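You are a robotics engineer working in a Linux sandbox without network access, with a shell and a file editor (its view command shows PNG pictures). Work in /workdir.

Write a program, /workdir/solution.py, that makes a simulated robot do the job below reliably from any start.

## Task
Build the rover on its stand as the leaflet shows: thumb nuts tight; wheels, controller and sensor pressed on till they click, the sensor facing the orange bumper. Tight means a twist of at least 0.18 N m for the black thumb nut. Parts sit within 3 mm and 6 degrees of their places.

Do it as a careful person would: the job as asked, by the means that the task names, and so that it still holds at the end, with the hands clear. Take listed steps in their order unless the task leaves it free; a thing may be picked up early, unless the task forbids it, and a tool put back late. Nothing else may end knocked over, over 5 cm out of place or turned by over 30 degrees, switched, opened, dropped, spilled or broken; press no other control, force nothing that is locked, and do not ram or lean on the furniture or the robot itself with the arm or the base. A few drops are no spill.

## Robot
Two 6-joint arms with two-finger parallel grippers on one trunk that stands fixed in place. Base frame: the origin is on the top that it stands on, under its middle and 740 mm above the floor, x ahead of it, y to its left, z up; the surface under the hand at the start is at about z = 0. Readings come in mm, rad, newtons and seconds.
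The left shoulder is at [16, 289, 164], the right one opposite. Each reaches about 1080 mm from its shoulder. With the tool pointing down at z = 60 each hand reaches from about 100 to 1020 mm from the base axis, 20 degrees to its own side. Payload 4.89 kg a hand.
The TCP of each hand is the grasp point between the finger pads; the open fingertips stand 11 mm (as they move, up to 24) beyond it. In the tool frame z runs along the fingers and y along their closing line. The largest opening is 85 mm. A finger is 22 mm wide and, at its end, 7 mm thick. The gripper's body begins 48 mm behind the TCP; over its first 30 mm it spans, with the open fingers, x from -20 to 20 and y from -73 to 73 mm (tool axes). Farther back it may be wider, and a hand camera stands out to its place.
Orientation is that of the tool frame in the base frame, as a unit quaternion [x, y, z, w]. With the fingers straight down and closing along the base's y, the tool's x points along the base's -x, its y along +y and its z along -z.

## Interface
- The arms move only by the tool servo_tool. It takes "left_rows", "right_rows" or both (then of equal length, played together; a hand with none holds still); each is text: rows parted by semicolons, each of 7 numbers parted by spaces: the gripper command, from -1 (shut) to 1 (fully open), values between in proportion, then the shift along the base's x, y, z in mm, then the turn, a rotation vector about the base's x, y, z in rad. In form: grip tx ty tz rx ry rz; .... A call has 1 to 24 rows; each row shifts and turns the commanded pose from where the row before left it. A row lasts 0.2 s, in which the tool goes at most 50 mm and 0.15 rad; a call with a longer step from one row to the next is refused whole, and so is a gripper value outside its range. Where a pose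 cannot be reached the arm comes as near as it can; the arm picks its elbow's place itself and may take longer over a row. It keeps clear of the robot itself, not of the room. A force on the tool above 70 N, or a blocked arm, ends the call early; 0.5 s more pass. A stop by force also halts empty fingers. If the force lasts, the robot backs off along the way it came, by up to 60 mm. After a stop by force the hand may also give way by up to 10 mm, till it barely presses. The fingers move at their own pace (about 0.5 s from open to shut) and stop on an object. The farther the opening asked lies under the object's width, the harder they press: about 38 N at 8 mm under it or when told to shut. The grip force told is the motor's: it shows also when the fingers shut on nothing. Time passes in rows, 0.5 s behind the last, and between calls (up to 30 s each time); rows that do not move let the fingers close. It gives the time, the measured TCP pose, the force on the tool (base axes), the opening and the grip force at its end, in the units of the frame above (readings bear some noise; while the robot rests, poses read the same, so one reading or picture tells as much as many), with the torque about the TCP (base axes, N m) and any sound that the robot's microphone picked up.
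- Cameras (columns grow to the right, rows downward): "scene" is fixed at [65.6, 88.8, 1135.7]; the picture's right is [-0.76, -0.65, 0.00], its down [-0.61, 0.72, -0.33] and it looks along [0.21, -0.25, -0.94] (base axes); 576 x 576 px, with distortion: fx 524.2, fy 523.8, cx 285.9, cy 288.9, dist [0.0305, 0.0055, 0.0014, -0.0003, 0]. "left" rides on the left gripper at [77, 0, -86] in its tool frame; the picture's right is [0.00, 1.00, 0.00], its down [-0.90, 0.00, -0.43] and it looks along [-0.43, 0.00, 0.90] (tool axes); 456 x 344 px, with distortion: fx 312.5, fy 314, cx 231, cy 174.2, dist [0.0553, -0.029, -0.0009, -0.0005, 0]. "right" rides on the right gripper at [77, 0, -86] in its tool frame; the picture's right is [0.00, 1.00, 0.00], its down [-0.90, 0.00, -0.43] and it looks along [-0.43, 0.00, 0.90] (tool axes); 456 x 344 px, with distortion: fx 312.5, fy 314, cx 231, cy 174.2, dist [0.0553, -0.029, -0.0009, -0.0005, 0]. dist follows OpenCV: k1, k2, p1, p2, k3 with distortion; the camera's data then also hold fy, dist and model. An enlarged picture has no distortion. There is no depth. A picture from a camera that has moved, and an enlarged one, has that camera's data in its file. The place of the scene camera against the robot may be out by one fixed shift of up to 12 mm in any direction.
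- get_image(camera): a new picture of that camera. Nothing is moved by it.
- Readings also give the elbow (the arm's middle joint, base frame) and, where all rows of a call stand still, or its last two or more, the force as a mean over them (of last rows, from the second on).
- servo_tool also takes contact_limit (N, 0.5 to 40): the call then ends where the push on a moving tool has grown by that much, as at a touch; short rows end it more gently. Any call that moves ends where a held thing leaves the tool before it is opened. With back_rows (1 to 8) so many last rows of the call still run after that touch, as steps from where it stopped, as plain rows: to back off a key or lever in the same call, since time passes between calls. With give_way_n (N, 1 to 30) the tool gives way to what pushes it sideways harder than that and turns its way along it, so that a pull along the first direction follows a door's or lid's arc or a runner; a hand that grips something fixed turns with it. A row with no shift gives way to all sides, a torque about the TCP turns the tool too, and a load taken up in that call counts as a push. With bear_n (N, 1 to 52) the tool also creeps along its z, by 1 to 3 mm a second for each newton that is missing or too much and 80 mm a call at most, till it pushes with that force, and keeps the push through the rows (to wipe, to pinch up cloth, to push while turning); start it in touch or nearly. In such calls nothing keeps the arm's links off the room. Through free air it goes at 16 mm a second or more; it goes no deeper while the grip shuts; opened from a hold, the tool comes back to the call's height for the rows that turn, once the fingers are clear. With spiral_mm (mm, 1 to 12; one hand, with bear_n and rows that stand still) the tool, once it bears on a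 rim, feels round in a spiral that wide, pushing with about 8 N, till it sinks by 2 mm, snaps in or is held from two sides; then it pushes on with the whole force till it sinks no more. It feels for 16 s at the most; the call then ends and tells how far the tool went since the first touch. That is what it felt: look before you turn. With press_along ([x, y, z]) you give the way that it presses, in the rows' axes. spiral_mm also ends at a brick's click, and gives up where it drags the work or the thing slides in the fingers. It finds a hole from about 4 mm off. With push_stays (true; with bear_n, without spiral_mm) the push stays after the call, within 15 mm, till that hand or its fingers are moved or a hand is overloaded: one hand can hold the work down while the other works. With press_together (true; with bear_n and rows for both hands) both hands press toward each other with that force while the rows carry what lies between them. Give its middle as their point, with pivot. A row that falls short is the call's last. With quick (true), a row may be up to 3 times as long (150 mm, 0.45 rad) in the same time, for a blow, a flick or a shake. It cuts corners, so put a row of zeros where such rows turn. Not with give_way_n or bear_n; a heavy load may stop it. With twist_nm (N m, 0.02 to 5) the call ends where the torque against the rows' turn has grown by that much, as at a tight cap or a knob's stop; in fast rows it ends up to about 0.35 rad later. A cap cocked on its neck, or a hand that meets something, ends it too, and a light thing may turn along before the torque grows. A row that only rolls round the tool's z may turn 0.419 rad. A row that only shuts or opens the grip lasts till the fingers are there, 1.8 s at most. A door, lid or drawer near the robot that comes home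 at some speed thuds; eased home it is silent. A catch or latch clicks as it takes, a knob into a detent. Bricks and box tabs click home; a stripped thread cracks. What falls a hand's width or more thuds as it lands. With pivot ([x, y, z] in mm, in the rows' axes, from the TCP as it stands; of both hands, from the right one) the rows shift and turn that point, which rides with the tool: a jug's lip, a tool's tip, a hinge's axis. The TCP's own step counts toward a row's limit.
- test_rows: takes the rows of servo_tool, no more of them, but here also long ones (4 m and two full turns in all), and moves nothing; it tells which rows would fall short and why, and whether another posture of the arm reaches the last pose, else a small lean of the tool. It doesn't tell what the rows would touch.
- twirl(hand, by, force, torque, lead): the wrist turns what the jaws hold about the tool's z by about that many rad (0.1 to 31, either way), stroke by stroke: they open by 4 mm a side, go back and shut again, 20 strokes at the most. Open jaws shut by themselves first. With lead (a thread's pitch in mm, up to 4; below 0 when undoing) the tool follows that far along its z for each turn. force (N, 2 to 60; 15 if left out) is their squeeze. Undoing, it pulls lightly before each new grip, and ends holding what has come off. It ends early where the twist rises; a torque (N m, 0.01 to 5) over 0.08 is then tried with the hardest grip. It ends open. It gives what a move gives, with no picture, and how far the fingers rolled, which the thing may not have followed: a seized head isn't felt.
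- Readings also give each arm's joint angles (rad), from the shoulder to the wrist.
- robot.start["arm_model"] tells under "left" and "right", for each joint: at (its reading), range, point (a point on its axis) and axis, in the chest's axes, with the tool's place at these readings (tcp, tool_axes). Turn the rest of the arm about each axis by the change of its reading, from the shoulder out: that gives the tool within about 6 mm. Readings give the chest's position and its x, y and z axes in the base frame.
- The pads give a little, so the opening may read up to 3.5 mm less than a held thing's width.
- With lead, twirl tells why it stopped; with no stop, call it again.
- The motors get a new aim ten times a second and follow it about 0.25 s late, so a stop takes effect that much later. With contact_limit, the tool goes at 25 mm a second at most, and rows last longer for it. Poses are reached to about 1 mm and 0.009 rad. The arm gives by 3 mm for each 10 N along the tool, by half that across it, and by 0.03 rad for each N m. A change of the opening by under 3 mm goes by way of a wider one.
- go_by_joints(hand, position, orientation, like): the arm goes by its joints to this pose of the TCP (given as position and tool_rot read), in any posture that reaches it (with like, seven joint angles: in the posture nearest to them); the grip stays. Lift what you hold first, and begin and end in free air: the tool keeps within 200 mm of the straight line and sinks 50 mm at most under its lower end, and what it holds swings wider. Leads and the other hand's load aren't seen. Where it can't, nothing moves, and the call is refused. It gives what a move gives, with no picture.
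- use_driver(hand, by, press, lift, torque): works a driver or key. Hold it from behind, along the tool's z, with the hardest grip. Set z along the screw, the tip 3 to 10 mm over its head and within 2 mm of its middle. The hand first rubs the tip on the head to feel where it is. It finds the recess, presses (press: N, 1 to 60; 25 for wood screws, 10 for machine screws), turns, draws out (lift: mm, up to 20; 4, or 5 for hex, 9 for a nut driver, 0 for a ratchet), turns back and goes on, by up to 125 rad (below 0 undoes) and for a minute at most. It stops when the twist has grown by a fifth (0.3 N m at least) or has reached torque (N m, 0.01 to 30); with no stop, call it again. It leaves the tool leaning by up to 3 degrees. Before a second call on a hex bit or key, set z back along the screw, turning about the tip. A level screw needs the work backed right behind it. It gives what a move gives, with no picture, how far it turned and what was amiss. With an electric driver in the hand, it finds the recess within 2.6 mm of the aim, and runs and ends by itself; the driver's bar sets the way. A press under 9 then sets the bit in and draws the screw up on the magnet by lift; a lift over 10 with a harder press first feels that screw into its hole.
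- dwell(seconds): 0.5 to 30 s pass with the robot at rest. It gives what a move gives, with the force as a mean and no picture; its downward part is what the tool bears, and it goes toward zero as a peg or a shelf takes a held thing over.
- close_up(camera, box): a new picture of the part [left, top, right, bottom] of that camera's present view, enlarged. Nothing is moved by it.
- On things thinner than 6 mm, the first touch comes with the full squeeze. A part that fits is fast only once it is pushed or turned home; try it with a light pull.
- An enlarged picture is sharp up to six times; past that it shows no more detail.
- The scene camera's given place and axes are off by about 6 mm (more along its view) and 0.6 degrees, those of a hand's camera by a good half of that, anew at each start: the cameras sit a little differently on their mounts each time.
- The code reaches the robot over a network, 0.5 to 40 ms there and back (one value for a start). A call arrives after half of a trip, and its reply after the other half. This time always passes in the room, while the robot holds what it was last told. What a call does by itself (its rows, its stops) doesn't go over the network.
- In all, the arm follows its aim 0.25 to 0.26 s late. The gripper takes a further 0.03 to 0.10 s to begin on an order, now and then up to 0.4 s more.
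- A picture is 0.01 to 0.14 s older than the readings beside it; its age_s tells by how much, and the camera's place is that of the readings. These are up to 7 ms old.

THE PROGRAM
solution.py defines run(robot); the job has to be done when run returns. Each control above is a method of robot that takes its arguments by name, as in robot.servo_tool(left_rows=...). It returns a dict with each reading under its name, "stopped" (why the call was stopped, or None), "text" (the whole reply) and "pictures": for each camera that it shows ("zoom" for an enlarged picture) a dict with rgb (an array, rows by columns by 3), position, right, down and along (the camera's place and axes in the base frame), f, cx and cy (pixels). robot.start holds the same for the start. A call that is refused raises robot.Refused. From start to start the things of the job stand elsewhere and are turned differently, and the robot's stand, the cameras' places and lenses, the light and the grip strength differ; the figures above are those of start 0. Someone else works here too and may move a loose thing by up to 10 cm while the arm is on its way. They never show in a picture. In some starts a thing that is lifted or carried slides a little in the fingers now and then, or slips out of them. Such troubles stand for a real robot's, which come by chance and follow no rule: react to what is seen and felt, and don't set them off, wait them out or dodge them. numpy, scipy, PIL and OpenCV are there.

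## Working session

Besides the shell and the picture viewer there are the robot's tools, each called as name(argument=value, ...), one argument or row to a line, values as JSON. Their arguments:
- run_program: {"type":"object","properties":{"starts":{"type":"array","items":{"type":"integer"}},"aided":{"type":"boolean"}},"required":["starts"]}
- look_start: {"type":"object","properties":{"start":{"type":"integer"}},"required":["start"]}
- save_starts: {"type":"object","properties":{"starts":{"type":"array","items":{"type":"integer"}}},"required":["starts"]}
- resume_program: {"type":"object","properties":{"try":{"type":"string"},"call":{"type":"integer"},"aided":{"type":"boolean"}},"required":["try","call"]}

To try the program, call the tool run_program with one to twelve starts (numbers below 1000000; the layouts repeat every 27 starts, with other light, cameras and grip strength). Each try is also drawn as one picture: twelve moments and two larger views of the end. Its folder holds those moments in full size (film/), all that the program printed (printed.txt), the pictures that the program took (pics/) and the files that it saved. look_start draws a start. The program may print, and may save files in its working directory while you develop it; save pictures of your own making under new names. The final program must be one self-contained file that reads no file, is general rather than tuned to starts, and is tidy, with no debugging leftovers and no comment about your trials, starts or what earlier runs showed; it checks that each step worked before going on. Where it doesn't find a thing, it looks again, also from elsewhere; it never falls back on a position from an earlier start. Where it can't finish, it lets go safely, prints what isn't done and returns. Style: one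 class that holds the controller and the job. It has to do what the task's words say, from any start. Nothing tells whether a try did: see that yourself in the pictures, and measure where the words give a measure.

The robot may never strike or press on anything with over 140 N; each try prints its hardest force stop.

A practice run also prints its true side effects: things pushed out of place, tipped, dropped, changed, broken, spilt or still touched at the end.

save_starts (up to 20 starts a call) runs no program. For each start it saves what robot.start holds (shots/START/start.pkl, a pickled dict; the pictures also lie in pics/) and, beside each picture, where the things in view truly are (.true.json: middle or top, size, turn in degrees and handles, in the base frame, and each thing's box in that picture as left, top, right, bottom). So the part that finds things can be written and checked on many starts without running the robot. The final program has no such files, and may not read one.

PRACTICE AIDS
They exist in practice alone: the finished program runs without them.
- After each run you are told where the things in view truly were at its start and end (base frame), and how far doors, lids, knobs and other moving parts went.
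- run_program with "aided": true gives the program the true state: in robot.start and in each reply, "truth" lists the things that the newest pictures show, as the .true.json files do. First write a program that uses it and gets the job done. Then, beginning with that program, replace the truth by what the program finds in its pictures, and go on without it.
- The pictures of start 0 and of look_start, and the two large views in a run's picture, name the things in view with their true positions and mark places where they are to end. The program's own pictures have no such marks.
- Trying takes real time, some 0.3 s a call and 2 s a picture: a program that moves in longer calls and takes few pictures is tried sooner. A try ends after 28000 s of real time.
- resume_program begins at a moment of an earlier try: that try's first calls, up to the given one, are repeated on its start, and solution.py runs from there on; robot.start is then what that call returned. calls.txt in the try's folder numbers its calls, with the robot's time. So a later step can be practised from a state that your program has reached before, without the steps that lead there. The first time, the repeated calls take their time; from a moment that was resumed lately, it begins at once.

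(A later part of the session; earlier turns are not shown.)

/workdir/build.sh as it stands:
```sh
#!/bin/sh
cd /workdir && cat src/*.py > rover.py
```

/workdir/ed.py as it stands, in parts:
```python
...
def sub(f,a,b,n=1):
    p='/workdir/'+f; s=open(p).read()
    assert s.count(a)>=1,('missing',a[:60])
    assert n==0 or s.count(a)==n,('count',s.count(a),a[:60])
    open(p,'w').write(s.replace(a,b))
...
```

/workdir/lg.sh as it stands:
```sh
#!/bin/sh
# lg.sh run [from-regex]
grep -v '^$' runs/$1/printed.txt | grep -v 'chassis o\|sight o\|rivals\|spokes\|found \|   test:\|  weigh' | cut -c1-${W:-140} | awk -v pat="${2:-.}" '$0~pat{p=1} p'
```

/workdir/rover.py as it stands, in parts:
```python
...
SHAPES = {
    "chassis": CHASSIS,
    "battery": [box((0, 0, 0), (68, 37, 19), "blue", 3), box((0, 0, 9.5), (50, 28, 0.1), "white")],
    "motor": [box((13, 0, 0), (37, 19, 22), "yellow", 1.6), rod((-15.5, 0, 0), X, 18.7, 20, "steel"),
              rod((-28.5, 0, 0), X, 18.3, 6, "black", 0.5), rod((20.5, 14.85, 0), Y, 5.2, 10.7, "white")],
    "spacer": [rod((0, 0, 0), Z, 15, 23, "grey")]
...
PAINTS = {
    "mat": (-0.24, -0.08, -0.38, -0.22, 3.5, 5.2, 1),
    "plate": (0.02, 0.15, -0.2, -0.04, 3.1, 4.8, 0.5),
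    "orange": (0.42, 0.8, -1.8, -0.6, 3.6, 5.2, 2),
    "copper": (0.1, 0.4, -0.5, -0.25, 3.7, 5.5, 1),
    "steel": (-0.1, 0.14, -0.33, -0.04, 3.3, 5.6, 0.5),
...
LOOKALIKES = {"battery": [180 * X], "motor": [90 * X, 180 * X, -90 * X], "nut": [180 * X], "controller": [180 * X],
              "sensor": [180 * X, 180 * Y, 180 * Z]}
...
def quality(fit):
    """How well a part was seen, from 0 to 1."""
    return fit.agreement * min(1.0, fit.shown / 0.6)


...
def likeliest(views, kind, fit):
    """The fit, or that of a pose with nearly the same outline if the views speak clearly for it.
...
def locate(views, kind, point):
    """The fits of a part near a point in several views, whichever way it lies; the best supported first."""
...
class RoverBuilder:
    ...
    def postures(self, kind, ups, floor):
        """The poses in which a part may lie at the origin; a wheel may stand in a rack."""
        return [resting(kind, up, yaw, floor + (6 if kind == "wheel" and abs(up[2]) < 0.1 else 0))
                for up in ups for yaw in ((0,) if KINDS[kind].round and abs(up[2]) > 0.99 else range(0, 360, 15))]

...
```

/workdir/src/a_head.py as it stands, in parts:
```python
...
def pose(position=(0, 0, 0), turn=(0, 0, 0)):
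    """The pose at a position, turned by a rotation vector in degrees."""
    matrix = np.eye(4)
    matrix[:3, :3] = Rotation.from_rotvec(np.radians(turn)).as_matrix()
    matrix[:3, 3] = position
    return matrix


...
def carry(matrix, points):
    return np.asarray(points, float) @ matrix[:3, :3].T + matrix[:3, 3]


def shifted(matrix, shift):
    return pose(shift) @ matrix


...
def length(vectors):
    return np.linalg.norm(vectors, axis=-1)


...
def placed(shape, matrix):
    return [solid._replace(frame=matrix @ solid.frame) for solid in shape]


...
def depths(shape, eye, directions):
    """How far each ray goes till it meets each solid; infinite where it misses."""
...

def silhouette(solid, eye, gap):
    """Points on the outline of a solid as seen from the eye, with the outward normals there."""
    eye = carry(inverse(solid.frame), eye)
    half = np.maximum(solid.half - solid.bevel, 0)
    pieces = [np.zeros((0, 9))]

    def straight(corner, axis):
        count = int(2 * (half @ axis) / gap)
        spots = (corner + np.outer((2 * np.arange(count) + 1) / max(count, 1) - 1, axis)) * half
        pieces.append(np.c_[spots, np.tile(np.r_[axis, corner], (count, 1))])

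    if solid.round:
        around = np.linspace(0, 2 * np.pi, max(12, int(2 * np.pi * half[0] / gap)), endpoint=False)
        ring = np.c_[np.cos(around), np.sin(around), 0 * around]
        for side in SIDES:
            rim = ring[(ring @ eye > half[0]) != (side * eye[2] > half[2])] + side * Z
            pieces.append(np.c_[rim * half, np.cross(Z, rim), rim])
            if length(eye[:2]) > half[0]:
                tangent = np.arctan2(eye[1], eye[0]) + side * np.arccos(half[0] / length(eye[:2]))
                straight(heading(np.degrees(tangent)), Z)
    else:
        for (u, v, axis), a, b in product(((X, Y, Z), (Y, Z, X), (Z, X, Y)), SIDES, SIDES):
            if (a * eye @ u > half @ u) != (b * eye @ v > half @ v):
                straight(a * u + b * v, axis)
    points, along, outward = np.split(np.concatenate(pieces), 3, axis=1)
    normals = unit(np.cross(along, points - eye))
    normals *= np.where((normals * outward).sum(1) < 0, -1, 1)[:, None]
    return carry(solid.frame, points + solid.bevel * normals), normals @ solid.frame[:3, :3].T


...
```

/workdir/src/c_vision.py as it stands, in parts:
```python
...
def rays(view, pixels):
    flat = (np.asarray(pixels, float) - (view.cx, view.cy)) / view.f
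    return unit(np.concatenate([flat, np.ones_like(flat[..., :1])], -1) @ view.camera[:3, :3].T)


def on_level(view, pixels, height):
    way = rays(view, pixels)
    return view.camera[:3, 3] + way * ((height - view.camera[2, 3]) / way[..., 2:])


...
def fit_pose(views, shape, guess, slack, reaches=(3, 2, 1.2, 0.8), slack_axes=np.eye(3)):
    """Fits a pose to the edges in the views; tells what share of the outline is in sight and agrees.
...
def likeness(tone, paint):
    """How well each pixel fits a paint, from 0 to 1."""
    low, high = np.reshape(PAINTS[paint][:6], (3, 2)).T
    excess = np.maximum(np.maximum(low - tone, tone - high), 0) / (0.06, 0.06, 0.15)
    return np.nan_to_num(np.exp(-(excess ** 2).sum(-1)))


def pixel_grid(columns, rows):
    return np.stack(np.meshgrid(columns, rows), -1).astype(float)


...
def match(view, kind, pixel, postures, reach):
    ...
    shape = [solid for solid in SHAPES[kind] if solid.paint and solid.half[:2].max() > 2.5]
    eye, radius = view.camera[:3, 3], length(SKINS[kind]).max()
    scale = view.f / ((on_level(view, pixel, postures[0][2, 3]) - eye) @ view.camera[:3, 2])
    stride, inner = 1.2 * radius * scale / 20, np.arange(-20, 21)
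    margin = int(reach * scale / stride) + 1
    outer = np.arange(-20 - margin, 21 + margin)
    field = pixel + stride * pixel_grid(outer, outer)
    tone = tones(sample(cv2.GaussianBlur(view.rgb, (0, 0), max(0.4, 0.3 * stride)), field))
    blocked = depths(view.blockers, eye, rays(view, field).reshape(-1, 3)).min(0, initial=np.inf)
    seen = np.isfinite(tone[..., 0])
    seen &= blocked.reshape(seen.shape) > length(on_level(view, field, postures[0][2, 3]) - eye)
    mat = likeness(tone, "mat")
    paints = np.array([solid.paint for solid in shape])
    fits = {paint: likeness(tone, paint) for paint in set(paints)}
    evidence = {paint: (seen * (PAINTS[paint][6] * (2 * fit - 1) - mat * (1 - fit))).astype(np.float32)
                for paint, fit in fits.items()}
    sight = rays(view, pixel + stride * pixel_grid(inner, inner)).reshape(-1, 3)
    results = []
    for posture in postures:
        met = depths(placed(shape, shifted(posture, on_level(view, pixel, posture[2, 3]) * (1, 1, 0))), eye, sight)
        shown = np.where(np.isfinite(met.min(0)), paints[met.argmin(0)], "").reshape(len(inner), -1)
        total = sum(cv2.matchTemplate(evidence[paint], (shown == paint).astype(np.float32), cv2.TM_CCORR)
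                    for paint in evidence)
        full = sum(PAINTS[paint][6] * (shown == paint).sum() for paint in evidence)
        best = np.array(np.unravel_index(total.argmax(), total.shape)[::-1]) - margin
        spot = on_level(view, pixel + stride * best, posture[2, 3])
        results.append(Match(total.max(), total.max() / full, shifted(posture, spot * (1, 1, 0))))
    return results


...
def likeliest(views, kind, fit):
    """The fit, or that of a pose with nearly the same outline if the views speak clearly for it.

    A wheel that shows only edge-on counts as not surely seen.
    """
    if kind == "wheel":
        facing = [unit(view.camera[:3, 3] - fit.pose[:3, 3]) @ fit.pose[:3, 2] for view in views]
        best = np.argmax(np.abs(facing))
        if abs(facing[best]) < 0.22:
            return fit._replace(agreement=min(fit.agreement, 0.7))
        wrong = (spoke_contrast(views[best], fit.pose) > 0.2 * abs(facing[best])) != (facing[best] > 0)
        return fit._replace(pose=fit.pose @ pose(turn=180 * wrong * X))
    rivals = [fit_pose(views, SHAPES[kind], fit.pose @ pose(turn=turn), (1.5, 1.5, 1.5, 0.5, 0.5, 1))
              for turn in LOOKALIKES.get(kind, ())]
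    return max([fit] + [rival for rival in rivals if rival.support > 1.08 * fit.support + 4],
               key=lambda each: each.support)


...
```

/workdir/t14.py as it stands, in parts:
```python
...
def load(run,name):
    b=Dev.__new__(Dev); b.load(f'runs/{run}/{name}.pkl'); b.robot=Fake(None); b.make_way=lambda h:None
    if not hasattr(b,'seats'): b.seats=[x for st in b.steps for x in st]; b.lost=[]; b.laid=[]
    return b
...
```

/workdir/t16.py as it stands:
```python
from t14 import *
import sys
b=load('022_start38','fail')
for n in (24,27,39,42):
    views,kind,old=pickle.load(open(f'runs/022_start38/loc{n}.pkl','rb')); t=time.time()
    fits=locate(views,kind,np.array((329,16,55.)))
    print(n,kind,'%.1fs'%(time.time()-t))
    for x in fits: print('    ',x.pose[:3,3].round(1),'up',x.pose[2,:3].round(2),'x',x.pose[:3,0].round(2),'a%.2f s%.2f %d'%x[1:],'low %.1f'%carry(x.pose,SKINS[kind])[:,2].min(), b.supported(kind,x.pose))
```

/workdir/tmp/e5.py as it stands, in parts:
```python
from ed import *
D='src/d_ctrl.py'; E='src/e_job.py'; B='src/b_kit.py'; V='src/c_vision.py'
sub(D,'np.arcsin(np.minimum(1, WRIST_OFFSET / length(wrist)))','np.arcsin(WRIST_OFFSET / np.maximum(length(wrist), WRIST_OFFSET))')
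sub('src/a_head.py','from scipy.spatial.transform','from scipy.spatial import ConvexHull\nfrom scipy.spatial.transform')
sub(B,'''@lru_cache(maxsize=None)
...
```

View /tmp/m.jpg

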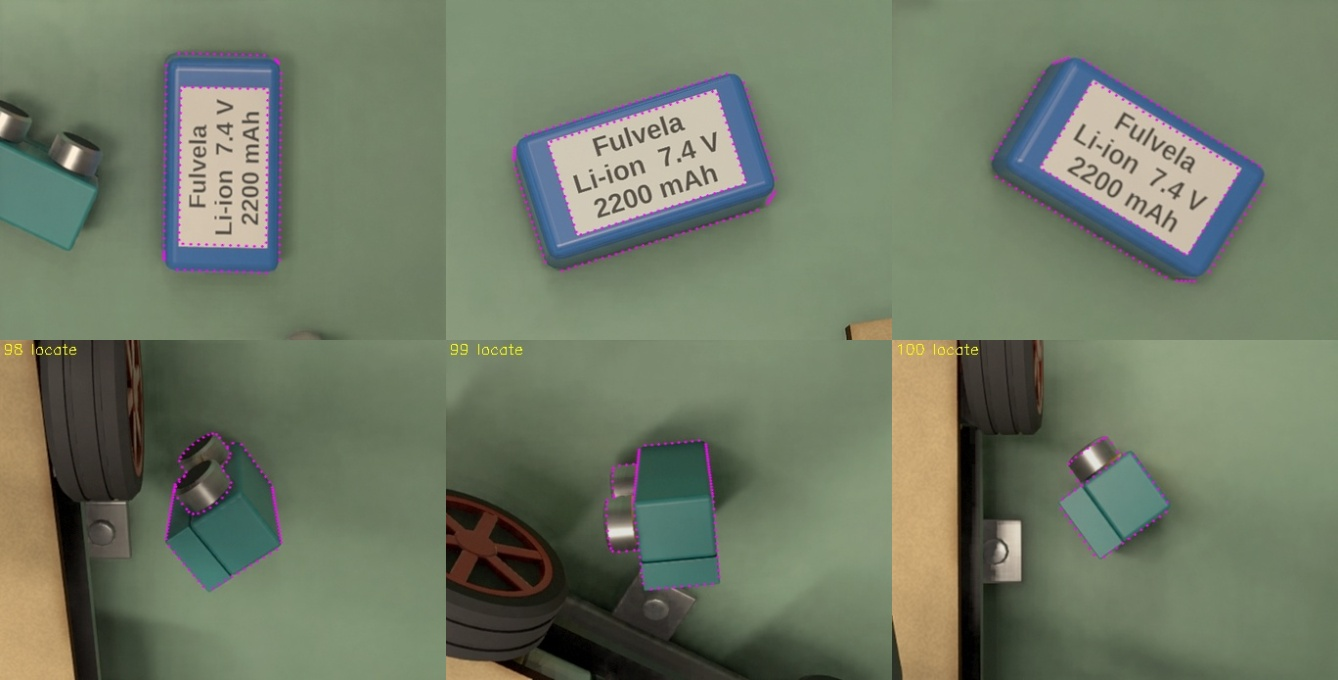

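```bash
cd /workdir && for f in runs/0{19,20,21,22}_start*/printed.txt; do grep -v '^$' $f | grep 'PLAN\|left the tool\|SEARCH\|FORCED' | awk -v f=$f '/PLAN/{plan=$0; slip=""} /left the tool/{slip=$0} /FORCED/{forced=1} /SEARCH/{ if(!forced && plan!=""){ split(f,a,"/"); print a[2], substr(plan,1,75), "|", substr(slip,1,36), "|", substr($0,1,60)}; forced=0; plan=""}'; done | sed 's/  */ /g' | cut -c1-190
```

```text
019_start1 [1140] PLAN sensor right cost 2.9 from [335. 75. 14.] lean 0 0 roll -72 - | | [1147] SEARCH sensor [334.72 74.66 13.96]
021_start11 [136] PLAN motor left cost 2.8 from [232. 211. 11.] lean 15 15 roll 1 -126 | #161 stop: stopped in row 12 (lef | [152] SEARCH motor [257.86 119.8 77.19]
021_start11 [233] PLAN motor right cost 1.1 from [ 510. -415. 11.] lean 0 0 roll -132 | #241 stop: stopped in row 23 (rig | [252] SEARCH motor [ 295.91 -136.71 43.84]
021_start2 [165] PLAN motor right cost 2.3 from [300. 13. 11.] lean 0 0 roll -55 -42 | #211 stop: stopped in row 1 (righ | [183] SEARCH motor [255.02 -48.6 77.76]
021_start2 [517] PLAN deck right cost 0.4 from [ 437. -479. 2.] lean 0 0 roll 27 -3 | #535 stop: stopped in row 10 (rig | [531] SEARCH deck [ 418.75 -344.25 33.54]
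021_start2 [1002] PLAN deck right cost 0.4 from [ 415. -340. -1.] lean 2 0 roll -20 | | [1018] SEARCH deck [ 414.98 -339.79 -0.69]
021_start2 [1220] PLAN nut right cost 0.0 from [ 449. -219. 9.] lean 0 0 roll 5 7 t | | [1237] SEARCH nut [ 448.97 -219.24 8.96]
021_start2 [1422] PLAN nut right cost 0.0 from [ 427. -321. 9.] lean 0 0 roll 23 -2 | | [1426] SEARCH nut [ 426.65 -321.15 8.98]
021_start2 [1630] PLAN nut right cost 6.3 from [ 440. -260. 13.] lean 47 45 roll 29 | | [1637] SEARCH nut [ 440. -260. 13.]
021_start2 [1874] PLAN nut right cost 11.4 from [ 370. -250. 13.] lean 0 0 roll -67 | | [1880] SEARCH nut [ 370. -250. 13.]
021_start2 [1948] PLAN nut right cost 0.0 from [ 435. -240. 9.] lean 0 0 roll -37 - | | [1954] SEARCH nut [ 435. -240. 9.]
021_start2 [1968] PLAN nut right cost 14.4 from [ 434. -239. 4.] lean 10 15 roll 14 | | [1984] SEARCH nut [ 434.3 -238.81 4.45]
021_start2 [2023] PLAN nut right cost 17.0 from [ 435. -240. 9.] lean 30 60 roll 12 | #1408 stop: stopped in row 17 (ri | [2046] SEARCH nut [ 435.57 -240.85 27.48]
021_start3 [133] PLAN motor left cost 1.0 from [ 126. -122. 11.] lean 0 0 roll 98 54 | #163 stop: stopped in row 8 (left | [148] SEARCH motor [ 203.16 -107.75 100.34]
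021_start3 [171] PLAN motor left cost 3.5 from [ 168. -117. 10.] lean 14 15 roll 77 | | [191] SEARCH motor [ 167.61 -117.19 9.98]
021_start3 [903] PLAN nut right cost 0.0 from [ 365. -280. 9.] lean 0 0 roll -1 1 t | | [950] SEARCH nut [387.31 -83.97 79.54]
021_start3 [1313] PLAN nut right cost 0.2 from [ 310. -200. 9.] lean 0 0 roll -3 -8 | | [1475] SEARCH nut [387.53 -84.48 79.54]
021_start3 [1528] PLAN nut right cost 5.8 from [378. -65. 83.] lean 30 60 roll -104 - | | [1538] SEARCH nut [377.72 -64.85 83.36]
021_start3 [1826] PLAN nut left cost 16.4 from [387. -85. 86.] lean 44 33 roll -80 54 | | [1835] SEARCH nut [387.34 -85.17 86.33]
021_start8 [772] PLAN nut right cost 0.0 from [ 484. -174. 9.] lean 0 0 roll -4 -9 | | [935] SEARCH nut [388.06 17.12 79.86]
021_start8 [1358] PLAN nut left cost 0.1 from [372. 148. 9.] lean 0 0 roll -73 6 tcp | | [1673] SEARCH nut [388.65 14.61 80.16]
021_start8 [1732] PLAN nut left cost 0.1 from [387. 15. 97.] lean 1 0 roll -1 6 tcp | | [2046] SEARCH nut [389.24 15.1 80.16]
021_start8 [2061] PLAN nut left cost 0.0 from [388. 15. 98.] lean 1 0 roll -2 6 tcp | | [2379] SEARCH nut [388.29 14.92 80.16]
021_start8 [2437] PLAN nut left cost 0.0 from [384. 17. 98.] lean 1 0 roll -7 6 tcp | | [2757] SEARCH nut [388.29 14.92 80.16]
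021_start8 [2816] PLAN nut left cost 0.0 from [386. 16. 98.] lean 1 0 roll 6 6 tcp [ | | [3133] SEARCH nut [388.29 14.92 80.16]
021_start8 [3189] PLAN nut left cost 0.0 from [390. 15. 97.] lean 1 0 roll 6 6 tcp [ | | [3507] SEARCH nut [388.29 14.92 80.16]
021_start8 [3544] PLAN nut left cost 0.0 from [388. 16. 98.] lean 1 0 roll 0 6 tcp [ | | [3859] SEARCH nut [388.29 14.92 80.16]
021_start8 [3915] PLAN nut left cost 0.0 from [384. 15. 98.] lean 1 0 roll 4 6 tcp [ | | [4228] SEARCH nut [388.29 14.92 80.16]
021_start8 [4403] PLAN nut left cost 0.0 from [ 500. -105. 9.] lean 0 0 roll 9 6 tc | | [4714] SEARCH nut [388.95 15.15 80.16]
021_start8 [4770] PLAN nut left cost 0.0 from [384. 17. 97.] lean 1 0 roll -6 6 tcp | | [5090] SEARCH nut [389.03 15.16 80.16]
022_start27 [98] PLAN battery right cost 0.4 from [438. 60. 9.] lean 1 0 roll 60 -40 | | [113] SEARCH battery [440.17 60.23 9.37]
022_start28 [490] PLAN motor left cost 5.1 from [460. 265. 10.] lean 30 60 roll 80 41 | #521 stop: stopped in row 11 (lef | [511] SEARCH motor [458.21 263.49 28.11]
022_start28 [970] PLAN nut right cost 0.0 from [ 324. -214. 9.] lean 0 0 roll -3 -6 | | [1019] SEARCH nut [209.94 -16.86 79.41]
022_start31 [145] PLAN motor left cost 1.1 from [232. 190. 11.] lean 0 0 roll -124 54 | #175 stop: stopped in row 8 (left | [169] SEARCH motor [272.43 -7.95 85.33]
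022_start31 [1186] PLAN nut right cost 17.2 from [ 286. -161. 9.] lean 60 33 roll -3 | #841 stop: stopped in row 9 (righ | [1207] SEARCH nut [ 297.46 -176.65 28.39]
022_start32 [134] PLAN motor left cost 1.4 from [126. -66. 11.] lean 0 0 roll -120 -12 | | [151] SEARCH motor [127. -66.11 10.73]
022_start33 [799] PLAN nut right cost 0.0 from [ 382. -168. 9.] lean 0 0 roll -17 3 | #677 stop: stopped in row 18 (rig | [817] SEARCH nut [358.78 43.97 84.84]
022_start33 [1454] PLAN wheel right cost 8.0 from [ 52. -260. 34.] lean 37 15 roll - | #953 stop: stopped in row 21 (rig | [1483] SEARCH wheel [250.02 59.84 40.55]
022_start33 [1496] PLAN wheel right cost 4.5 from [ 37. -294. 30.] lean 57 0 roll 25 | | [1511] SEARCH wheel [ 37.26 -294.15 30.42]
022_start33 [1543] PLAN wheel left cost 8.6 from [ 95. 269. 34.] lean 42 33 roll 6 -18 | | [1627] SEARCH wheel [183.45 24.36 53.75]
022_start34 [98] PLAN battery left cost 4.2 from [309. 368. 9.] lean 15 15 roll -40 - | | [113] SEARCH battery [308.29 367.42 9.23]
022_start34 [1631] PLAN wheel right cost 1.6 from [ 445. -210. 28.] lean 0 0 roll 79 | | [1638] SEARCH wheel [ 445. -210. 28.]
022_start34 [1727] PLAN wheel right cost 1.1 from [ 365. -290. 28.] lean 0 0 roll -29 | | [1731] SEARCH wheel [ 365. -290. 28.]
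022_start35 [98] PLAN battery left cost 0.6 from [343. 412. 9.] lean 0 0 roll 38 39 t | | [115] SEARCH battery [342.32 411.51 9.3 ]
022_start40 [102] PLAN battery left cost 0.6 from [361. 403. 9.] lean 0 0 roll -29 40 | #128 stop: stopped in row 13 (lef | [119] SEARCH battery [321.2 249.94 38.39]
022_start40 [162] PLAN motor left cost 0.7 from [255. -80. 11.] lean 0 0 roll 44 47 tc | | [176] SEARCH motor [254.49 -80.52 10.73]
```

```bash
cd /workdir && for s in 27 34 35; do grep -v '^$' runs/022_start$s/printed.txt | awk '/PLAN battery/{p=1} p&&n++<7' | cut -c1-150; echo; done;  grep -v '^$' runs/022_start32/printed.txt | awk '/\[134\] PLAN/{p=1} p&&n++<7' | cut -c1-150; echo; ./lg.sh 022_start28 '970. PLAN nut' | head -22; echo; ./lg.sh 022_start33 '1454. PLAN wheel' | head -48
```

```text
[98] PLAN battery right cost 0.4 from [438.  60.   9.] lean 1 0 roll 60 -40 tcp [-0.   0.  16.5] w 37 51 45
[103]   sight o1 a0.88 s1.00 [ 1.83  0.29 -0.07] [ 0.02 -0.    0.09]
[113] SEARCH battery [440.17  60.23   9.37]
[115]   weigh battery [482. -46.  10.] 0 1.02
[128]   locate battery o2 [478.37 -21.34   9.13   0.97  -0.59 -74.59] up [-0.    0.02  1.  ] a0.89 s1.00 434
[128]   found battery [478.4 -21.3   9.5] 0.89
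[128] PLAN battery right cost 1.7 from [478. -21.  10.] lean 0 0 roll -15 50 tcp [ 0.   0.  18.5] w 68 82 76

[98] PLAN battery left cost 4.2 from [309. 368.   9.] lean 15 15 roll -40 -37 tcp [ 0.  -4.8 17.8] w 68 82 76
[103]   sight o1 a0.89 s1.00 [-0.32 -0.98 -0.05] [-0.03 -0.04 -0.19]
[113] SEARCH battery [308.29 367.42   9.23]
[116]   weigh battery [292. 293.  10.] 0 0.87
[128]   locate battery o2 [295.73 278.06   8.92  -0.4    0.29  73.93] up [-0.01 -0.    1.  ] a0.78 s1.00 334
[128]   found battery [295.7 278.1   9.5] 0.78
[128] PLAN battery left cost 0.4 from [296. 278.  10.] lean 0 0 roll 76 48 tcp [-0.   0.  16.5] w 37 51 45

[98] PLAN battery left cost 0.6 from [343. 412.   9.] lean 0 0 roll 38 39 tcp [-0.   0.  16.5] w 37 51 45
[103]   sight o1 a0.82 s1.00 [-0.28 -0.54 -0.04] [ 0.03 -0.01  0.04]
[115] SEARCH battery [342.32 411.51   9.3 ]
[117]   weigh battery [306. 338.  10.] 0 1.11
[128]   locate battery o2 [ 318.05  358.99    9.44    1.23   -1.48 -116.93] up [-0.    0.03  1.  ] a0.74 s1.00 276
[128]   found battery [318.1 359.    9.5] 0.74
[128] PLAN battery left cost 3.0 from [318. 359.  10.] lean 0 0 roll -134 39 tcp [-0.   0.  24.5] w 37 51 45

[134] PLAN motor left cost 1.4 from [126. -66.  11.] lean 0 0 roll -120 -126 tcp [-17.    0.   17.7] w 18.7 32.7 26.7
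[140]   sight o6 a0.83 s1.00 [ 0.71  0.16 -0.05] [-0.01 -0.01  0.32]
[151] SEARCH motor [127.   -66.11  10.73]
[153]   weigh motor [  46. -142.   11.] 0 1.02
   test: left hand would fall short: row 4, 5, 6, 7 (row 4: the arm would meet the other arm; short by 23.0 mm and 0.122 rad; another posture of the a
   test: left hand would fall short: row 5 (row 5: the arm would meet the other arm; short by 29.0 mm and 0.087 rad; no clear posture reaches the last
[172]   locate motor o7 [  63.94 -143.69    9.49   -0.38    1.6   165.37] up [-0.01  0.02  1.  ] a0.93 s1.00 354

[970] PLAN nut right cost 0.0 from [ 324. -214.    9.] lean 0 0 roll -3 -6 tcp [-0.  -0.  20.3] w 26 40 34
[991]   grip o81 a0.93 s0.83 [ 0.66 -0.35  0.05] [-0.01 -0.06 -0.  ]
[1000]    touch gap 6.6 [-90.4  35.9  62.6] F [-0.9, -0.9, 5.1] T [-0.04, 0.01, -0.01] o 25.3 37.7
[1001]    bear gap 6.6 [-90.3  35.9  62.6] F [0.0, -1.0, 5.2] T [-0.05, -0.01, 0.05] o 25.3 38.2
[1006]    started gap 6.6 [-85.4  31.7  62.6] F [-2.0, -1.1, 8.1] T [0.02, 0.11, 0.0] o 25.3 37.2
   #910 stop: the jaws are shut, and hold nothing
[1014]    twirl 0.0 gap 4.8 [-88.6  34.8  60.8] F [0.1, -0.9, 0.1] T [0.0, 0.0, 0.02] o 0.3 28.3
[1018]   seat o83 a0.25 s1.00 [-0.85 -0.5  -0.07] [ 0.02 -0.32  0.  ]
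[1019] SEARCH nut [209.94 -16.86  79.41]
[1098]   locate nut o84 [229.7  -30.13  82.89  99.05 -42.47 100.41] up [1.   0.   0.01] a0.87 s1.00 269
[1098] PLAN nut left cost 9.1 from [230. -30.  83.] lean 0 0 roll 7 40 tcp [17.3 -0.   3. ] w 26 40 34
[1123]   grip o88 a0.97 s0.78 [ 0.4  -0.11 -1.24] [-0.    1.18 -0.04]
[1128] PLAN nut left cost 0.0 from [453. -78.   9.] lean 0 0 roll 18 -6 tcp [-0.   0.  20.3] w 26 40 34
[1146]   grip o90 a0.96 s0.80 [0.15 0.06 0.01] [ 0.   -0.05 -0.  ]
[1155]    touch gap 6.3 [-90.1  34.6  63. ] F [-0.5, 0.0, -0.4] T [-0.01, 0.01, -0.02] o 25.6 37.8
[1155]    bear gap 5.5 [-90.4  34.9  62.2] F [-0.3, 0.0, 2.1] T [0.03, 0.05, 0.02] o 25.6 37.2
[1161]    started gap 4.9 [-89.2  34.   61.6] F [5.4, 15.4, 4.6] T [0.11, -0.19, 0.02] o 25.6 37.4
[1236]    twirl 19.722 gap 1.4 [-90.   34.6  58.1] F [0.7, 0.2, 0.7] T [0.03, 0.0, 0.0] o 38.3 0.0
   #1073 stop: the twist at the wrist rose to the torque asked for
[1291]    twirl 10.804 gap -0.1 [-90.1  34.7  56.6] F [-0.3, 0.1, -0.2] T [0.01, -0.03, 0.02] o 38.3 0.1
[1295]   seat o92 a0.93 s1.00 [-0.17  0.61 -0.27] [-0.36  0.69 -0.  ]
[1295] DONE front right thumb nut

[1454] PLAN wheel right cost 8.0 from [  52. -260.   34.] lean 37 15 roll -13 -143 tcp [15.9  9.2  6.4] w 56 70 64
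   #953 stop: stopped in row 21 (right hand): the held thing left the tool; the commanded pose is now the measured one
[1483] SEARCH wheel [250.02  59.84  40.55]
[1496]   locate wheel o90 [302.53  95.51   8.64 179.46 -10.52  -0.29] up [-0.  0. -1.] a0.99 s1.00 559
[1496] PLAN wheel right cost 4.5 from [  37. -294.   30.] lean 57 0 roll 25 -148 tcp [ 7.2 -1.9  3.5] w 56 70 64
[1511] SEARCH wheel [  37.26 -294.15   30.42]
[1525]   locate wheel o94 [  35.87 -288.23   21.13    0.03    0.08  -20.38] up [-0.  0.  1.] a0.98 s1.00 616
[1543] PLAN wheel left cost 8.6 from [ 95. 269.  34.] lean 42 33 roll 6 -18 tcp [16.  -9.2  1.5] w 56 70 64
[1566]   grip o98 a0.93 s0.96 [0.92 0.4  0.17] [ 0.02 -0.53 -0.31]
[1576]    in gap 10.1 [-70.8  86.   28.4] F [-0.4, 1.0, 0.5] T [0.03, 0.04, -0.03] o 55.0 41.0
[1593]    spiral gap 6.5 [-73.7  82.3  20.6] F [-1.3, 4.9, 3.1] T [0.01, -0.03, -0.01] o 55.0 40.5
[1596]   grip o100 a0.93 s0.95 [0.05 0.17 0.04] [ 0.01 -0.1  -0.23]
[1603]    in gap 9.8 [-70.6  85.6  29. ] F [0.5, 1.2, -0.1] T [0.01, -0.01, 0.0] o 55.0 42.0
[1620]    spiral gap 6.0 [-69.4  81.7  22.4] F [-13.8, 9.7, 3.7] T [0.05, 0.01, -0.17] o 55.0 41.3
   #1051 stop: stopped in row 2 (left hand): the force on the tool changed by as much as was asked; the commanded pose now li
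[1626]   seat o102 a0.71 s0.88 [-0.34 -1.13 -0.77] [-1.39 -0.1  -0.31]
[1627] SEARCH wheel [183.45  24.36  53.75]
[1643]   locate wheel o103 [184.97  27.36  27.41 -76.08 -67.18 -63.52] up [ 0.99 -0.11 -0.07] a0.88 s1.00 469
[1643] PLAN wheel left cost 1.5 from [185.  27.  27.] lean 4 0 roll -40 -36 tcp [ 7.5 -0.   3.5] w 56 70 64
[1667]   grip o107 a0.98 s0.85 [-0.1   0.06  0.09] [ 0.   -0.05 -0.43]
   #1116 ['heard: snap']
[1677]    in gap 0.5 [-65.4  79.6  19. ] F [-0.6, 0.1, 0.9] T [-0.01, 0.03, -0.01] o 55.6 42.9
[1680]   seat o109 a0.99 s1.00 [ 0.09 -0.1  -0.63] [-2.83 -0.    0.37]
[1680] DONE front right wheel
[1688] PLAN wheel right cost 6.2 from [  36. -288.   21.] lean 45 60 roll -161 -106 tcp [-1.4  5.1  8.8] w 56 70 64
[1709]   grip o111 a0.88 s1.00 [0.33 0.24 0.04] [-0.05 -0.02  0.45]
[1715]    in gap 0.9 [ 71.  -86.3  15.5] F [0.5, 0.1, 0.1] T [0.03, 0.01, 0.03] o 55.3 43.2
[1716]    push gap 0.1 [ 70.6 -85.5  15.3] F [-0.1, -0.9, 0.6] T [0.02, -0.02, 0.0] o 55.3 43.3
[1717]    push gap -0.3 [ 70.9 -85.1  15.3] F [-0.1, -2.4, 0.6] T [0.0, -0.03, 0.02] o 55.3 42.9
   #1147 ['heard: snap']
[1717]    push gap -1.5 [ 70.7 -83.9  15.7] F [0.3, -2.1, 1.1] T [0.0, 0.0, 0.06] o 55.3 42.5
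[1721]   seat o113 a0.91 s1.00 [-0.35  1.11 -0.67] [2.67 0.03 0.21]
[1721] DONE rear left wheel
[1730] PLAN wheel left cost 6.9 from [303.  96.   9.] lean 30 61 roll -148 39 tcp [  1.9  -0.5 -21.9] w 56 70 64
[1753]   grip o115 a0.99 s0.97 [-1.12  0.07  2.44] [ 0.03 -0.08 -0.04]
[1758] PLAN wheel left cost 1.1 from [405. 195.  28.] lean 0 0 roll 45 -50 tcp [ 7.5 -0.   3.5] w 56 70 64
[1775]   grip o117 a0.95 s0.85 [-0.18  0.12  0.16] [-0.   -0.24 -0.02]
[1782]    in gap 7.5 [65.6 86.5 19.1] F [0.2, 1.6, 0.7] T [-0.01, -0.01, 0.02] o 55.4 42.3
   #1202 stop: stopped in row 1 (left hand): it sank and bears again, or is held from two sides; the commanded pose is now th
   #1202 ['heard: snap']
[1786]    spiral gap 0.4 [65.5 79.4 19.6] F [-0.8, -0.1, -0.6] T [-0.01, -0.03, -0.03] o 55.4 42.1
[1789]   seat o119 a0.99 s1.00 [-0.68 -0.7  -0.6 ] [-2.83  0.01 -0.08]
[1789] DONE rear right wheel
[1789] SAVED seat17 call 1206
[1789] PLAN controller left cost 1.0 from [311. 179.   8.] lean 0 0 roll -59 -40 tcp [-0.   0.  20.3] w 40 54 48
[1800] FORCED DROP controller [290.  86.  97.]
   #1219 ['heard: thud']
[1803] SEARCH controller [289.93  44.77 101.38]
```

```bash
cd /workdir && for f in runs/022_start*/printed.txt; do grep -v '^$' $f | grep 'touch gap\|bear gap\|started gap\|twirl \|chassis o' | awk -v f=$f '/chassis o/{c=$0; sub(/.*chassis o[0-9]* /,"",c); c=substr(c,1,32)} /touch gap/{t=$4; p=$0; sub(/.*gap [0-9.]* /,"",p); sub(/ F.*/,"",p)} /bear gap/{b=$4} /started gap/{s=$0; sub(/.*gap /,"",s); sub(/ T .*/,"",s); split(f,a,"start"); printf "\n%s %s | t %s %s b %s s %s |", substr(a[2],1,2), c, t, p, b, s} /twirl /{printf " %s",$3}'; done | sed 's/  */ /g'; grep -h SHORT runs/022*/printed.txt
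```

```text
28 a0.77 s0.29 [ 0.13 -0.23 -0.01] | t 5.8 [-89. -33. 62.3] b 5.8 s 5.0 [-88.3 -33.3 61.5] F [-3.4, -0.9, 4.0] | 16.581 14.399
28 a0.84 s0.36 [-0.88 -0. -0. ] | t 6.6 [-90.4 35.9 62.6] b 6.6 s 6.6 [-85.4 31.7 62.6] F [-2.0, -1.1, 8.1] | 0.0
28 a0.79 s0.44 [-0.52 -0.5 -0. ] | t 6.3 [-90.1 34.6 63. ] b 5.5 s 4.9 [-89.2 34. 61.6] F [5.4, 15.4, 4.6] | 19.722 10.804
28 a0.55 s0.35 [-0.75 0.22 -0.01] | t 5.2 [ 88. -33.8 62.5] b 5.2 s 4.7 [ 88.3 -33.9 62. ] F [4.4, -1.9, 4.4] | 19.722 10.821
28 a0.69 s0.44 [-0.41 0.12 -0. ] | t 5.2 [89.8 34.5 62. ] b 5.2 s 4.5 [88.6 34.7 61.3] F [8.8, -0.5, 2.9] | 19.722 10.821
29 a0.64 s0.30 [-0.86 -0.21 -0. ] | t 6.1 [-88.2 -34. 62.5] b 6.0 s 5.4 [-87.7 -34.5 61.8] F [3.5, -2.1, 2.9] | 19.722 10.804
29 a0.85 s0.35 [-0.34 -0.34 -0. ] | t 5.8 [-88.7 33.4 61.6] b 5.5 s 5.0 [-87.1 33. 60.8] F [-7.6, 8.5, 2.6] | 19.722 10.804
29 a0.54 s0.30 [-0.32 0.77 0. ] | t 4.9 [ 90.1 -34.9 60.9] b 4.5 s 3.8 [ 90.8 -34.4 59.8] F [0.3, 0.8, 3.2] | 19.722 10.804
29 a0.82 s0.34 [ 0.27 -0.53 0. ] | t 4.7 [89.2 34.6 60.4] b 4.6 s 3.4 [89.7 35.8 59.1] F [11.9, -0.1, 4.9] | 19.722 11.257
30 a0.76 s0.31 [-0.53 -0.28 0. ] | t 6.2 [-87.9 -33. 62.6] b 6.2 s 5.4 [-87.9 -34.1 61.8] F [8.5, -2.1, 7.0] | 19.722 10.804
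30 a0.87 s0.38 [ 0.61 -0.36 -0.01] | t 5.4 [-87.4 34.2 61. ] b 5.4 s 4.3 [-88.4 34.9 59.9] F [1.6, -4.0, 3.7] | 19.722 10.804
30 a0.45 s0.34 [-0.3 0.43 0. ] | t 6.6 [ 90.2 -34.3 63.3] b 6.5 s 5.8 [ 90.2 -33.9 62.5] F [1.5, -2.9, 4.6] | 19.722 10.804
30 a0.72 s0.44 [ 0.15 -0.92 -0. ] | t 6.4 [89.9 33.9 63.7] b 6.3 s 5.7 [89.6 34.6 63. ] F [2.5, 1.8, 4.0] | 16.581 14.399
31 a0.80 s0.33 [-0.6 0.4 0. ] [ 0 | t 6.0 [-89.4 -35.3 61.8] b 6.0 s 5.3 [-88.6 -35.1 61.1] F [-2.7, -4.0, 5.5] | 19.722 10.821
31 a0.84 s0.42 [-0.78 0.3 0.01] | t 6.0 [-88.2 32.4 63. ] b 6.0 s 5.0 [-89.7 32.8 62. ] F [5.1, 0.2, 2.9] | 19.722 10.804
31 a0.65 s0.37 [-0.28 0.46 0. ] | t 6.1 [ 88.7 -35.3 62.4] b 6.1 s 5.4 [ 88.4 -36. 61.7] F [1.8, -0.3, 5.9] | 16.581 13.945
31 a0.80 s0.44 [ 0.13 -0.28 -0. ] | t 5.6 [88.7 33.2 62.5] b 5.6 s 4.9 [88.8 33.8 61.8] F [-3.8, -3.5, 5.0] | 19.722 10.804
32 a0.51 s0.28 [-0.6 -0.33 -0.01] | t 5.7 [-88.7 -32.7 61.6] b 5.6 s 4.9 [-88.4 -33.1 60.8] F [-1.1, -0.2, 3.6] | 19.722 10.821
32 a0.78 s0.37 [ 0.75 -0.45 0. ] | t 6.5 [-88.5 35. 63.2] b 6.0 s 4.8 [-89.7 35.8 61.5] F [-0.7, 5.8, 3.4] | 19.722 10.996
32 a0.63 s0.35 [ 0.01 0.16 -0. ] | t 5.1 [ 88.3 -33.4 61.2] b 5.0 s 4.4 [ 89.2 -33.1 60.5] F [-9.6, -5.4, 6.6] | 19.722 11.275
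32 a0.76 s0.33 [ 0.76 -0.24 -0.01] | t 5.7 [87.3 33.1 62.2] b 5.7 s 4.8 [88.8 34.6 61.3] F [-3.6, 1.7, 3.2] | 19.722 11.257
33 a0.71 s0.32 [-0.17 0.25 -0. ] | t 5.7 [-87.1 -34.6 61.7] b 5.7 s 4.9 [-89.7 -33.1 60.9] F [6.5, -3.5, 3.0] | 19.722 10.821
33 a0.90 s0.39 [-0.03 -0.2 -0.01] | t 5.2 [-88.1 33.7 62.1] b 5.2 s 4.5 [-89.4 33.9 61.4] F [-0.1, 1.7, 3.6] | 19.722 10.804
33 a0.69 s0.40 [ 0.39 0.58 -0. ] | t 5.8 [ 89.2 -34.1 61.7] b 5.7 s 5.2 [ 89.8 -34.3 61.1] F [-0.4, 2.1, 5.8] | 19.722 10.821
33 a0.83 s0.42 [-0.29 0.11 -0. ] | t 5.0 [89.5 33.5 60.7] b 4.9 s 4.1 [89.4 34.1 59.8] F [-0.2, -0.4, 3.2] | 19.722 10.804
34 a0.76 s0.27 [ 0.53 -0.04 -0.01] | t 6.8 [-87.2 -35.1 63.3] b 6.3 s 5.5 [-90.3 -34.4 62. ] F [9.7, -2.6, 5.2] | 19.722 11.275
34 a0.93 s0.28 [ 0.28 -0.12 -0.01] | t 5.8 [-89.2 32.7 61.1] b 5.8 s 5.0 [-87.6 33.3 60.3] F [-5.8, 3.7, 5.8] | 16.581 14.416
34 a0.56 s0.34 [-0.06 0.74 0. ] | t 6.0 [ 90.5 -35.2 62.1] b 4.6 s 3.8 [ 89.2 -34.7 59.9] F [1.6, -7.3, 3.8] | 16.581 14.399
34 a0.86 s0.38 [-0.11 -0.29 -0. ] | t 6.7 [88.5 33.1 62.8] b 6.7 s 5.9 [89.4 32.6 62. ] F [1.5, 1.0, 5.1] | 19.722 11.275
35 a0.69 s0.31 [-0.6 -0.39 -0. ] | t 5.5 [-87.9 -35.4 61.8] b 5.5 s 5.0 [-88.1 -35.5 61.3] F [1.4, 11.8, 4.4] | 19.722 10.926
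35 a0.81 s0.33 [-0.28 -0.27 -0. ] | t 5.7 [-88.9 32.8 62.2] b 5.7 s 5.2 [-88.8 33.7 61.7] F [0.1, -1.5, 6.5] | 19.722 11.013
35 a0.66 s0.39 [-0.19 0.46 -0. ] | t 5.4 [ 89. -35.8 62.1] b 5.4 s 4.9 [ 89.3 -34.7 61.6] F [-0.8, -1.8, 3.8] | 16.581 13.963
35 a0.73 s0.32 [-0.75 -1.34 -0.01] | t 5.7 [90. 33.7 62.4] b 4.2 s 3.4 [90.8 35.6 60.1] F [5.9, 1.3, 3.7] | 16.581 13.945
36 a0.76 s0.29 [ 0.43 -0.15 -0. ] | t 5.7 [-87.7 -34.8 62.5] b 5.6 s 5.0 [-88.2 -34.3 61.8] F [-6.2, 4.5, 4.7] | 19.722 10.821
36 a0.90 s0.34 [ 0.79 -0.08 -0.01] | t 5.4 [-88.2 34.6 62. ] b 5.4 s 5.1 [-88.8 33.5 61.7] F [-4.5, 7.4, 6.0] | 19.722 10.821
36 a0.69 s0.43 [ 0.18 0.47 -0. ] | t 4.7 [ 89.8 -34.8 60.3] b 4.7 s 4.0 [ 89.3 -33.7 59.6] F [2.7, -10.1, 5.6] | 19.722 10.821
36 a0.80 s0.41 [ 0.1 -0.15 -0.01] | t 6.0 [91. 34.1 61.3] b 5.5 s 4.4 [90.1 34.1 59.7] F [-3.8, 1.2, 4.7] | 19.722 11.257
40 a0.76 s0.31 [ 0.08 -0.33 0. ] | t 5.8 [-89.8 -34.4 61.5] b 5.7 s 4.9 [-88.6 -33.7 60.6] F [-4.1, 0.0, 6.5] | 19.722 10.821
40 a0.79 s0.31 [-0.09 0.46 0. ] | t 5.4 [-88.6 33.2 61.6] b 5.3 s 4.9 [-89.1 34.1 61.1] F [-1.1, -3.4, 4.6] | 19.722 10.821
40 a0.70 s0.30 [-0.4 0.18 0. ] | t 5.2 [ 88.9 -35.2 61.3] b 4.7 s 4.1 [ 89.1 -35.1 60.2] F [1.4, 2.3, 5.1] | 19.722 10.821
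40 a0.84 s0.40 [-0.35 -0.12 -0. ] | t 5.1 [89. 33.8 61.3] b 5.1 s 4.7 [89. 33.9 60.9] F [-0.2, -0.7, 7.2] | 16.581 13.963   #185 SHORT: left hand out of reach, approached as far as the arm can: row 2 (row 2: the arm would meet the other arm; short by 27.0 mm and 0.035 rad)
   #1243 SHORT: right hand out of reach, approached as far as the arm can: row 10 (row 10: the arm would meet the robot's body; short by 4.0 mm and 0.0 rad)
```

```bash
cd /workdir && cat ed.py && ls runs/*/loc*.pkl | wc -l && cat > t19.py <<'EOF'
# regression of locate over all saved examinations
from t14 import *
import glob,sys,multiprocessing as mp
def one(f):
    views,kind,old=pickle.load(open(f,'rb'))
    if not isinstance(old,Fit): old=Fit(*old)
    rng=np.random.default_rng(1)
    p=old.pose[:3,3]+(6,-6,0)
    if 'start38/loc' in f and f.split('loc')[1][:2] in('24','27','39','42','45'): p=np.array((329,16,55.))
    fits=[x for x in locate(views,kind,p) if carry(x.pose,SKINS[kind])[:,2].min()>-2.5 and x.shown>0.15]
    if not fits: return f,kind,old,None
    return f,kind,old,likeliest(views,kind,fits[0])
if __name__=='__main__':
    fs=sorted(glob.glob('runs/02[12]*/loc*.pkl'))
    with mp.Pool(os.cpu_count()) as P: R=P.map(one,fs,1)
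    pickle.dump(R,open(sys.argv[1],'wb'))
    good=sum(r[3] is not None and quality(r[3])>=SURE for r in R); print(len(R),'sure',good,'old sure',sum(quality(r[2])>=SURE for r in R))
EOF
nproc; time OMP_NUM_THREADS=1 python3 t19.py /tmp/base.pkl
```

```text
import re
def sub(f,a,b,n=1):
    p='/workdir/'+f; s=open(p).read()
    assert s.count(a)>=1,('missing',a[:60])
    assert n==0 or s.count(a)==n,('count',s.count(a),a[:60])
    open(p,'w').write(s.replace(a,b))
def func(f,name,new):
    """replace a top-level function or method by name"""
    p='/workdir/'+f; s=open(p).read()
    m=re.search(r'^( *)def %s\(.*?(?=^\s*\n(?:\1(?:def |@|# ---|class )| {0,%d}\S)|\Z)'%(name,0),s,re.S|re.M); assert m,name
    open(p,'w').write(s[:m.start()]+new.strip('\n')+'\n'*bool(new.strip())+s[m.end():])
237
2
229 sure 97 old sure 86/workdir/rover.py:653: RuntimeWarning: Mean of empty slice
  return abs(np.nan_to_num(shades - np.nanmean(shades)) @ np.exp(6j * np.radians(around))).mean() / len(around)

real	7m59.594s
user	15m47.497s
sys	0m2.201s
```

```bash
cd /workdir && cat > e1.py <<'EOF'
from ed import *
sub('src/c_vision.py','''    blocked = depths(view.blockers, eye, rays(view, field).reshape(-1, 3)).min(0, initial=np.inf)
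    seen = np.isfinite(tone[..., 0])
    seen &= blocked.reshape(seen.shape) > length(on_level(view, field, postures[0][2, 3]) - eye)
    mat = likeness(tone, "mat")
    paints = np.array([solid.paint for solid in shape])
    fits = {paint: likeness(tone, paint) for paint in set(paints)}
    evidence = {paint: (seen * (PAINTS[paint][6] * (2 * fit - 1) - mat * (1 - fit))).astype(np.float32)
                for paint, fit in fits.items()}
    sight = rays(view, pixel + stride * pixel_grid(inner, inner)).reshape(-1, 3)
    results = []
    for posture in postures:
        met = depths(placed(shape, shifted(posture, on_level(view, pixel, posture[2, 3]) * (1, 1, 0))), eye, sight)
        shown = np.where(np.isfinite(met.min(0)), paints[met.argmin(0)], "").reshape(len(inner), -1)
''','''    behind, depth = paints_met(view.blockers, eye, rays(view, field))
    known = sum((likeness(tone, paint) * (behind == paint) for paint in set(behind.flat) & set(PAINTS)), 0 * depth.clip(0, 1))
    seen = np.isfinite(tone[..., 0]) & ((behind != "None") | (depth > length(on_level(view, field, postures[0][2, 3]) - eye)))
    may_hide = depth < length(on_level(view, field, postures[0][2, 3]) - eye)
    mat, evidence = likeness(tone, "mat"), {}
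    for paint in {solid.paint for solid in shape}:
        fit = likeness(tone, paint)
        gain = PAINTS[paint][6] * ((2 - known) * fit - 1) - mat * (1 - fit)
        evidence[paint] = (seen * np.where(may_hide, gain.clip(0), gain)).astype(np.float32)
    sight = rays(view, pixel + stride * pixel_grid(inner, inner))
    results = []
    for posture in postures:
        shown = paints_met(placed(shape, shifted(posture, on_level(view, pixel, posture[2, 3]) * (1, 1, 0))), eye, sight)[0]
''')
sub('src/a_head.py','''def silhouette(''','''def paints_met(shape, eye, directions):
    """The paint that each ray meets first, or an empty name, and how far it goes till then."""
    met = np.r_[np.full((1, directions[..., 0].size), np.inf), depths(shape, eye, directions.reshape(-1, 3))]
    paints = np.array([""] + [str(solid.paint) for solid in shape])
    return paints[met.argmin(0)].reshape(directions.shape[:-1]), met.min(0).reshape(directions.shape[:-1])


def silhouette(''')
sub('src/c_vision.py','''    rivals = [fit_pose(views, SHAPES[kind], fit.pose @ pose(turn=turn), (1.5, 1.5, 1.5, 0.5, 0.5, 1))
              for turn in LOOKALIKES.get(kind, ())]
    return max([fit] + [rival for rival in rivals if rival.support > 1.08 * fit.support + 4],
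               key=lambda each: each.support)
''','''    own, *rivals = (fit_pose(views, SHAPES[kind], fit.pose @ pose(turn=turn), (1.5, 1.5, 1.5, 0.5, 0.5, 1))
                    for turn in [0 * Z] + LOOKALIKES.get(kind, []))
    to_beat = 1.08 * max(fit.support, own.support) + 4
    return max([fit] + [rival for rival in rivals if rival.support > to_beat], key=lambda each: each.support)
''')
EOF
PYTHONPATH=. python3 e1.py && ./build.sh && python3 t16.py
```

```text
24 motor 5.0s
     [300.3  42.7  41.5] up [ 0.  0. -1.] x [-1.  0.  0.] a0.00 s0.00 0 low 30.5 True
     [294.4  51.3  52.9] up [-0.19 -0.92 -0.33] x [-0.95  0.23 -0.19] a0.49 s0.20 -1 low 29.4 True
     [300.3  50.5  60.5] up [ 0.03 -0.    1.  ] x [-0.97  0.24  0.03] a0.40 s0.55 -52 low 49.3 True
     [299.6  49.1  58.8] up [-0.24  0.28 -0.93] x [-0.94 -0.26 -0.24] a0.38 s0.52 -58 low 38.4 True
     [299.4  49.1  58.5] up [ 0.    1.   -0.01] x [-0.98  0.18  0.  ] a0.38 s0.52 -61 low 48.9 True
     [302.1  48.5  57.9] up [-0.32  0.85  0.41] x [-0.95  0.07 -0.32] a0.33 s0.51 -87 low 35.2 True
     [310.   53.5  65.7] up [-0.81  0.14  0.58] x [-0.58  0.11 -0.81] a0.30 s0.63 -131 low 32.6 True
     [303.6  49.9  74.1] up [-0.37  0.83 -0.42] x [-0.93 -0.06 -0.37] a0.32 s0.93 -176 low 50.1 True
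     [323.2  43.4 103.7] up [-0.93  0.01 -0.38] x [-0.31 -0.21 -0.93] a0.30 s0.97 -241 low 70.2 False
27 motor 5.4s
     [338.7  29.   77.5] up [-0.87 -0.42 -0.25] x [-0.25 -0.42 -0.87] a0.31 s0.91 -163 low 43.2 True
     [340.2  25.4  70.2] up [-0.85  0.42  0.31] x [-0.3  -0.42 -0.85] a0.29 s0.77 -166 low 35.9 True
     [339.2  28.7  77.9] up [-0.87 -0.22  0.43] x [-0.25 -0.42 -0.87] a0.29 s0.92 -189 low 43.5 True
     [327.3  32.3 112.7] up [ 0.04 -0.    1.  ] x [-0.9   0.43  0.04] a0.30 s0.88 -193 low 101.5 False
     [336.9  27.7  77.2] up [-0.83  0.37 -0.42] x [-0.37 -0.42 -0.83] a0.29 s0.94 -203 low 43.0 True
     [338.8  28.5  76.7] up [-0.38 -0.44 -0.82] x [-0.91 -0.18 -0.38] a0.27 s0.98 -210 low 51.7 True
     [340.2  25.2  73. ] up [-0.34  0.93 -0.13] x [-0.88 -0.33 -0.34] a0.24 s0.98 -249 low 51.9 True
     [339.1  26.4  82.5] up [-0.03  1.    0.02] x [-1.   -0.05 -0.03] a0.25 s1.00 -259 low 71.8 False
     [340.5  30.6  72.1] up [ 0.02 -0.02 -1.  ] x [-0.97 -0.25  0.02] a0.23 s1.00 -264 low 60.9 True
39 motor 5.3s
     [313.3  21.2  63.8] up [-0.89  0.3   0.34] x [ 0.29  0.35 -0.89] a0.56 s0.71 39 low 29.1 True
     [305.2  44.6  56.1] up [-0.47  0.24 -0.85] x [-0.88 -0.01 -0.47] a0.47 s0.53 -17 low 29.6 True
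     [314.3  34.4  57. ] up [-0.03 -0.    1.  ] x [ 0.12  0.99 -0.03] a0.43 s0.70 -48 low 44.9 True
     [314.8  33.2  57.3] up [-0.15  0.75  0.64] x [ 0.12  0.98 -0.15] a0.42 s0.65 -54 low 38.3 True
     [308.   34.6  56.2] up [-0.04  0.02 -1.  ] x [-0.22  0.97 -0.04] a0.39 s0.72 -74 low 43.9 True
     [314.6  34.1  57.7] up [-0.01  1.   -0.01] x [ 0.15  0.99 -0.01] a0.34 s0.83 -133 low 47.7 True
     [316.9  30.9  88.4] up [-0.96  0.02  0.28] x [ 0.17  0.22 -0.96] a0.35 s0.97 -164 low 54.9 True
     [336.7  10.5 120.4] up [-0.94  0.29 -0.16] x [-0.32  0.06 -0.94] a0.33 s0.73 -178 low 86.2 False
     [327.7  39.7  91.4] up [-1.   -0.    0.02] x [-0.    0.02 -1.  ] a0.30 s0.95 -226 low 59.6 True
42 motor 5.2s
     [327.4  22.6  62.8] up [ 0.11 -0.49  0.86] x [0.99 0.08 0.11] a0.93 s0.99 405 low 48.0 True
     [327.4  22.6  62.7] up [ 0.11 -0.94 -0.31] x [0.99 0.08 0.11] a0.79 s0.95 249 low 45.1 True
     [327.5  23.1  61.7] up [0.06 1.   0.06] x [0.99 0.1  0.06] a0.56 s0.97 62 low 50.7 True
     [327.4  23.4  61.9] up [ 0.07 -0.01  1.  ] x [0.99 0.12 0.07] a0.56 s0.98 61 low 50.5 True
     [327.4  23.2  62.1] up [ 0.08  0.04 -1.  ] x [0.99 0.11 0.08] a0.56 s0.93 52 low 50.3 True
     [327.6  21.3  63.1] up [ 0.12  0.96 -0.25] x [0.99 0.02 0.12] a0.54 s0.95 39 low 50.5 True
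     [329.2  23.2  69.8] up [-0.1  -0.51 -0.86] x [ 0.99  0.09 -0.1 ] a0.49 s0.96 -14 low 52.3 True
     [327.3  22.6  60.4] up [-0.11  0.69 -0.71] x [ 0.99  0.12 -0.11] a0.41 s0.96 -86 low 42.5 True
     [329.   28.3  67.9] up [ 0.25 -0.22 -0.94] x [ 0.94 -0.22  0.25] a0.27 s0.94 -221 low 51.6 True
```

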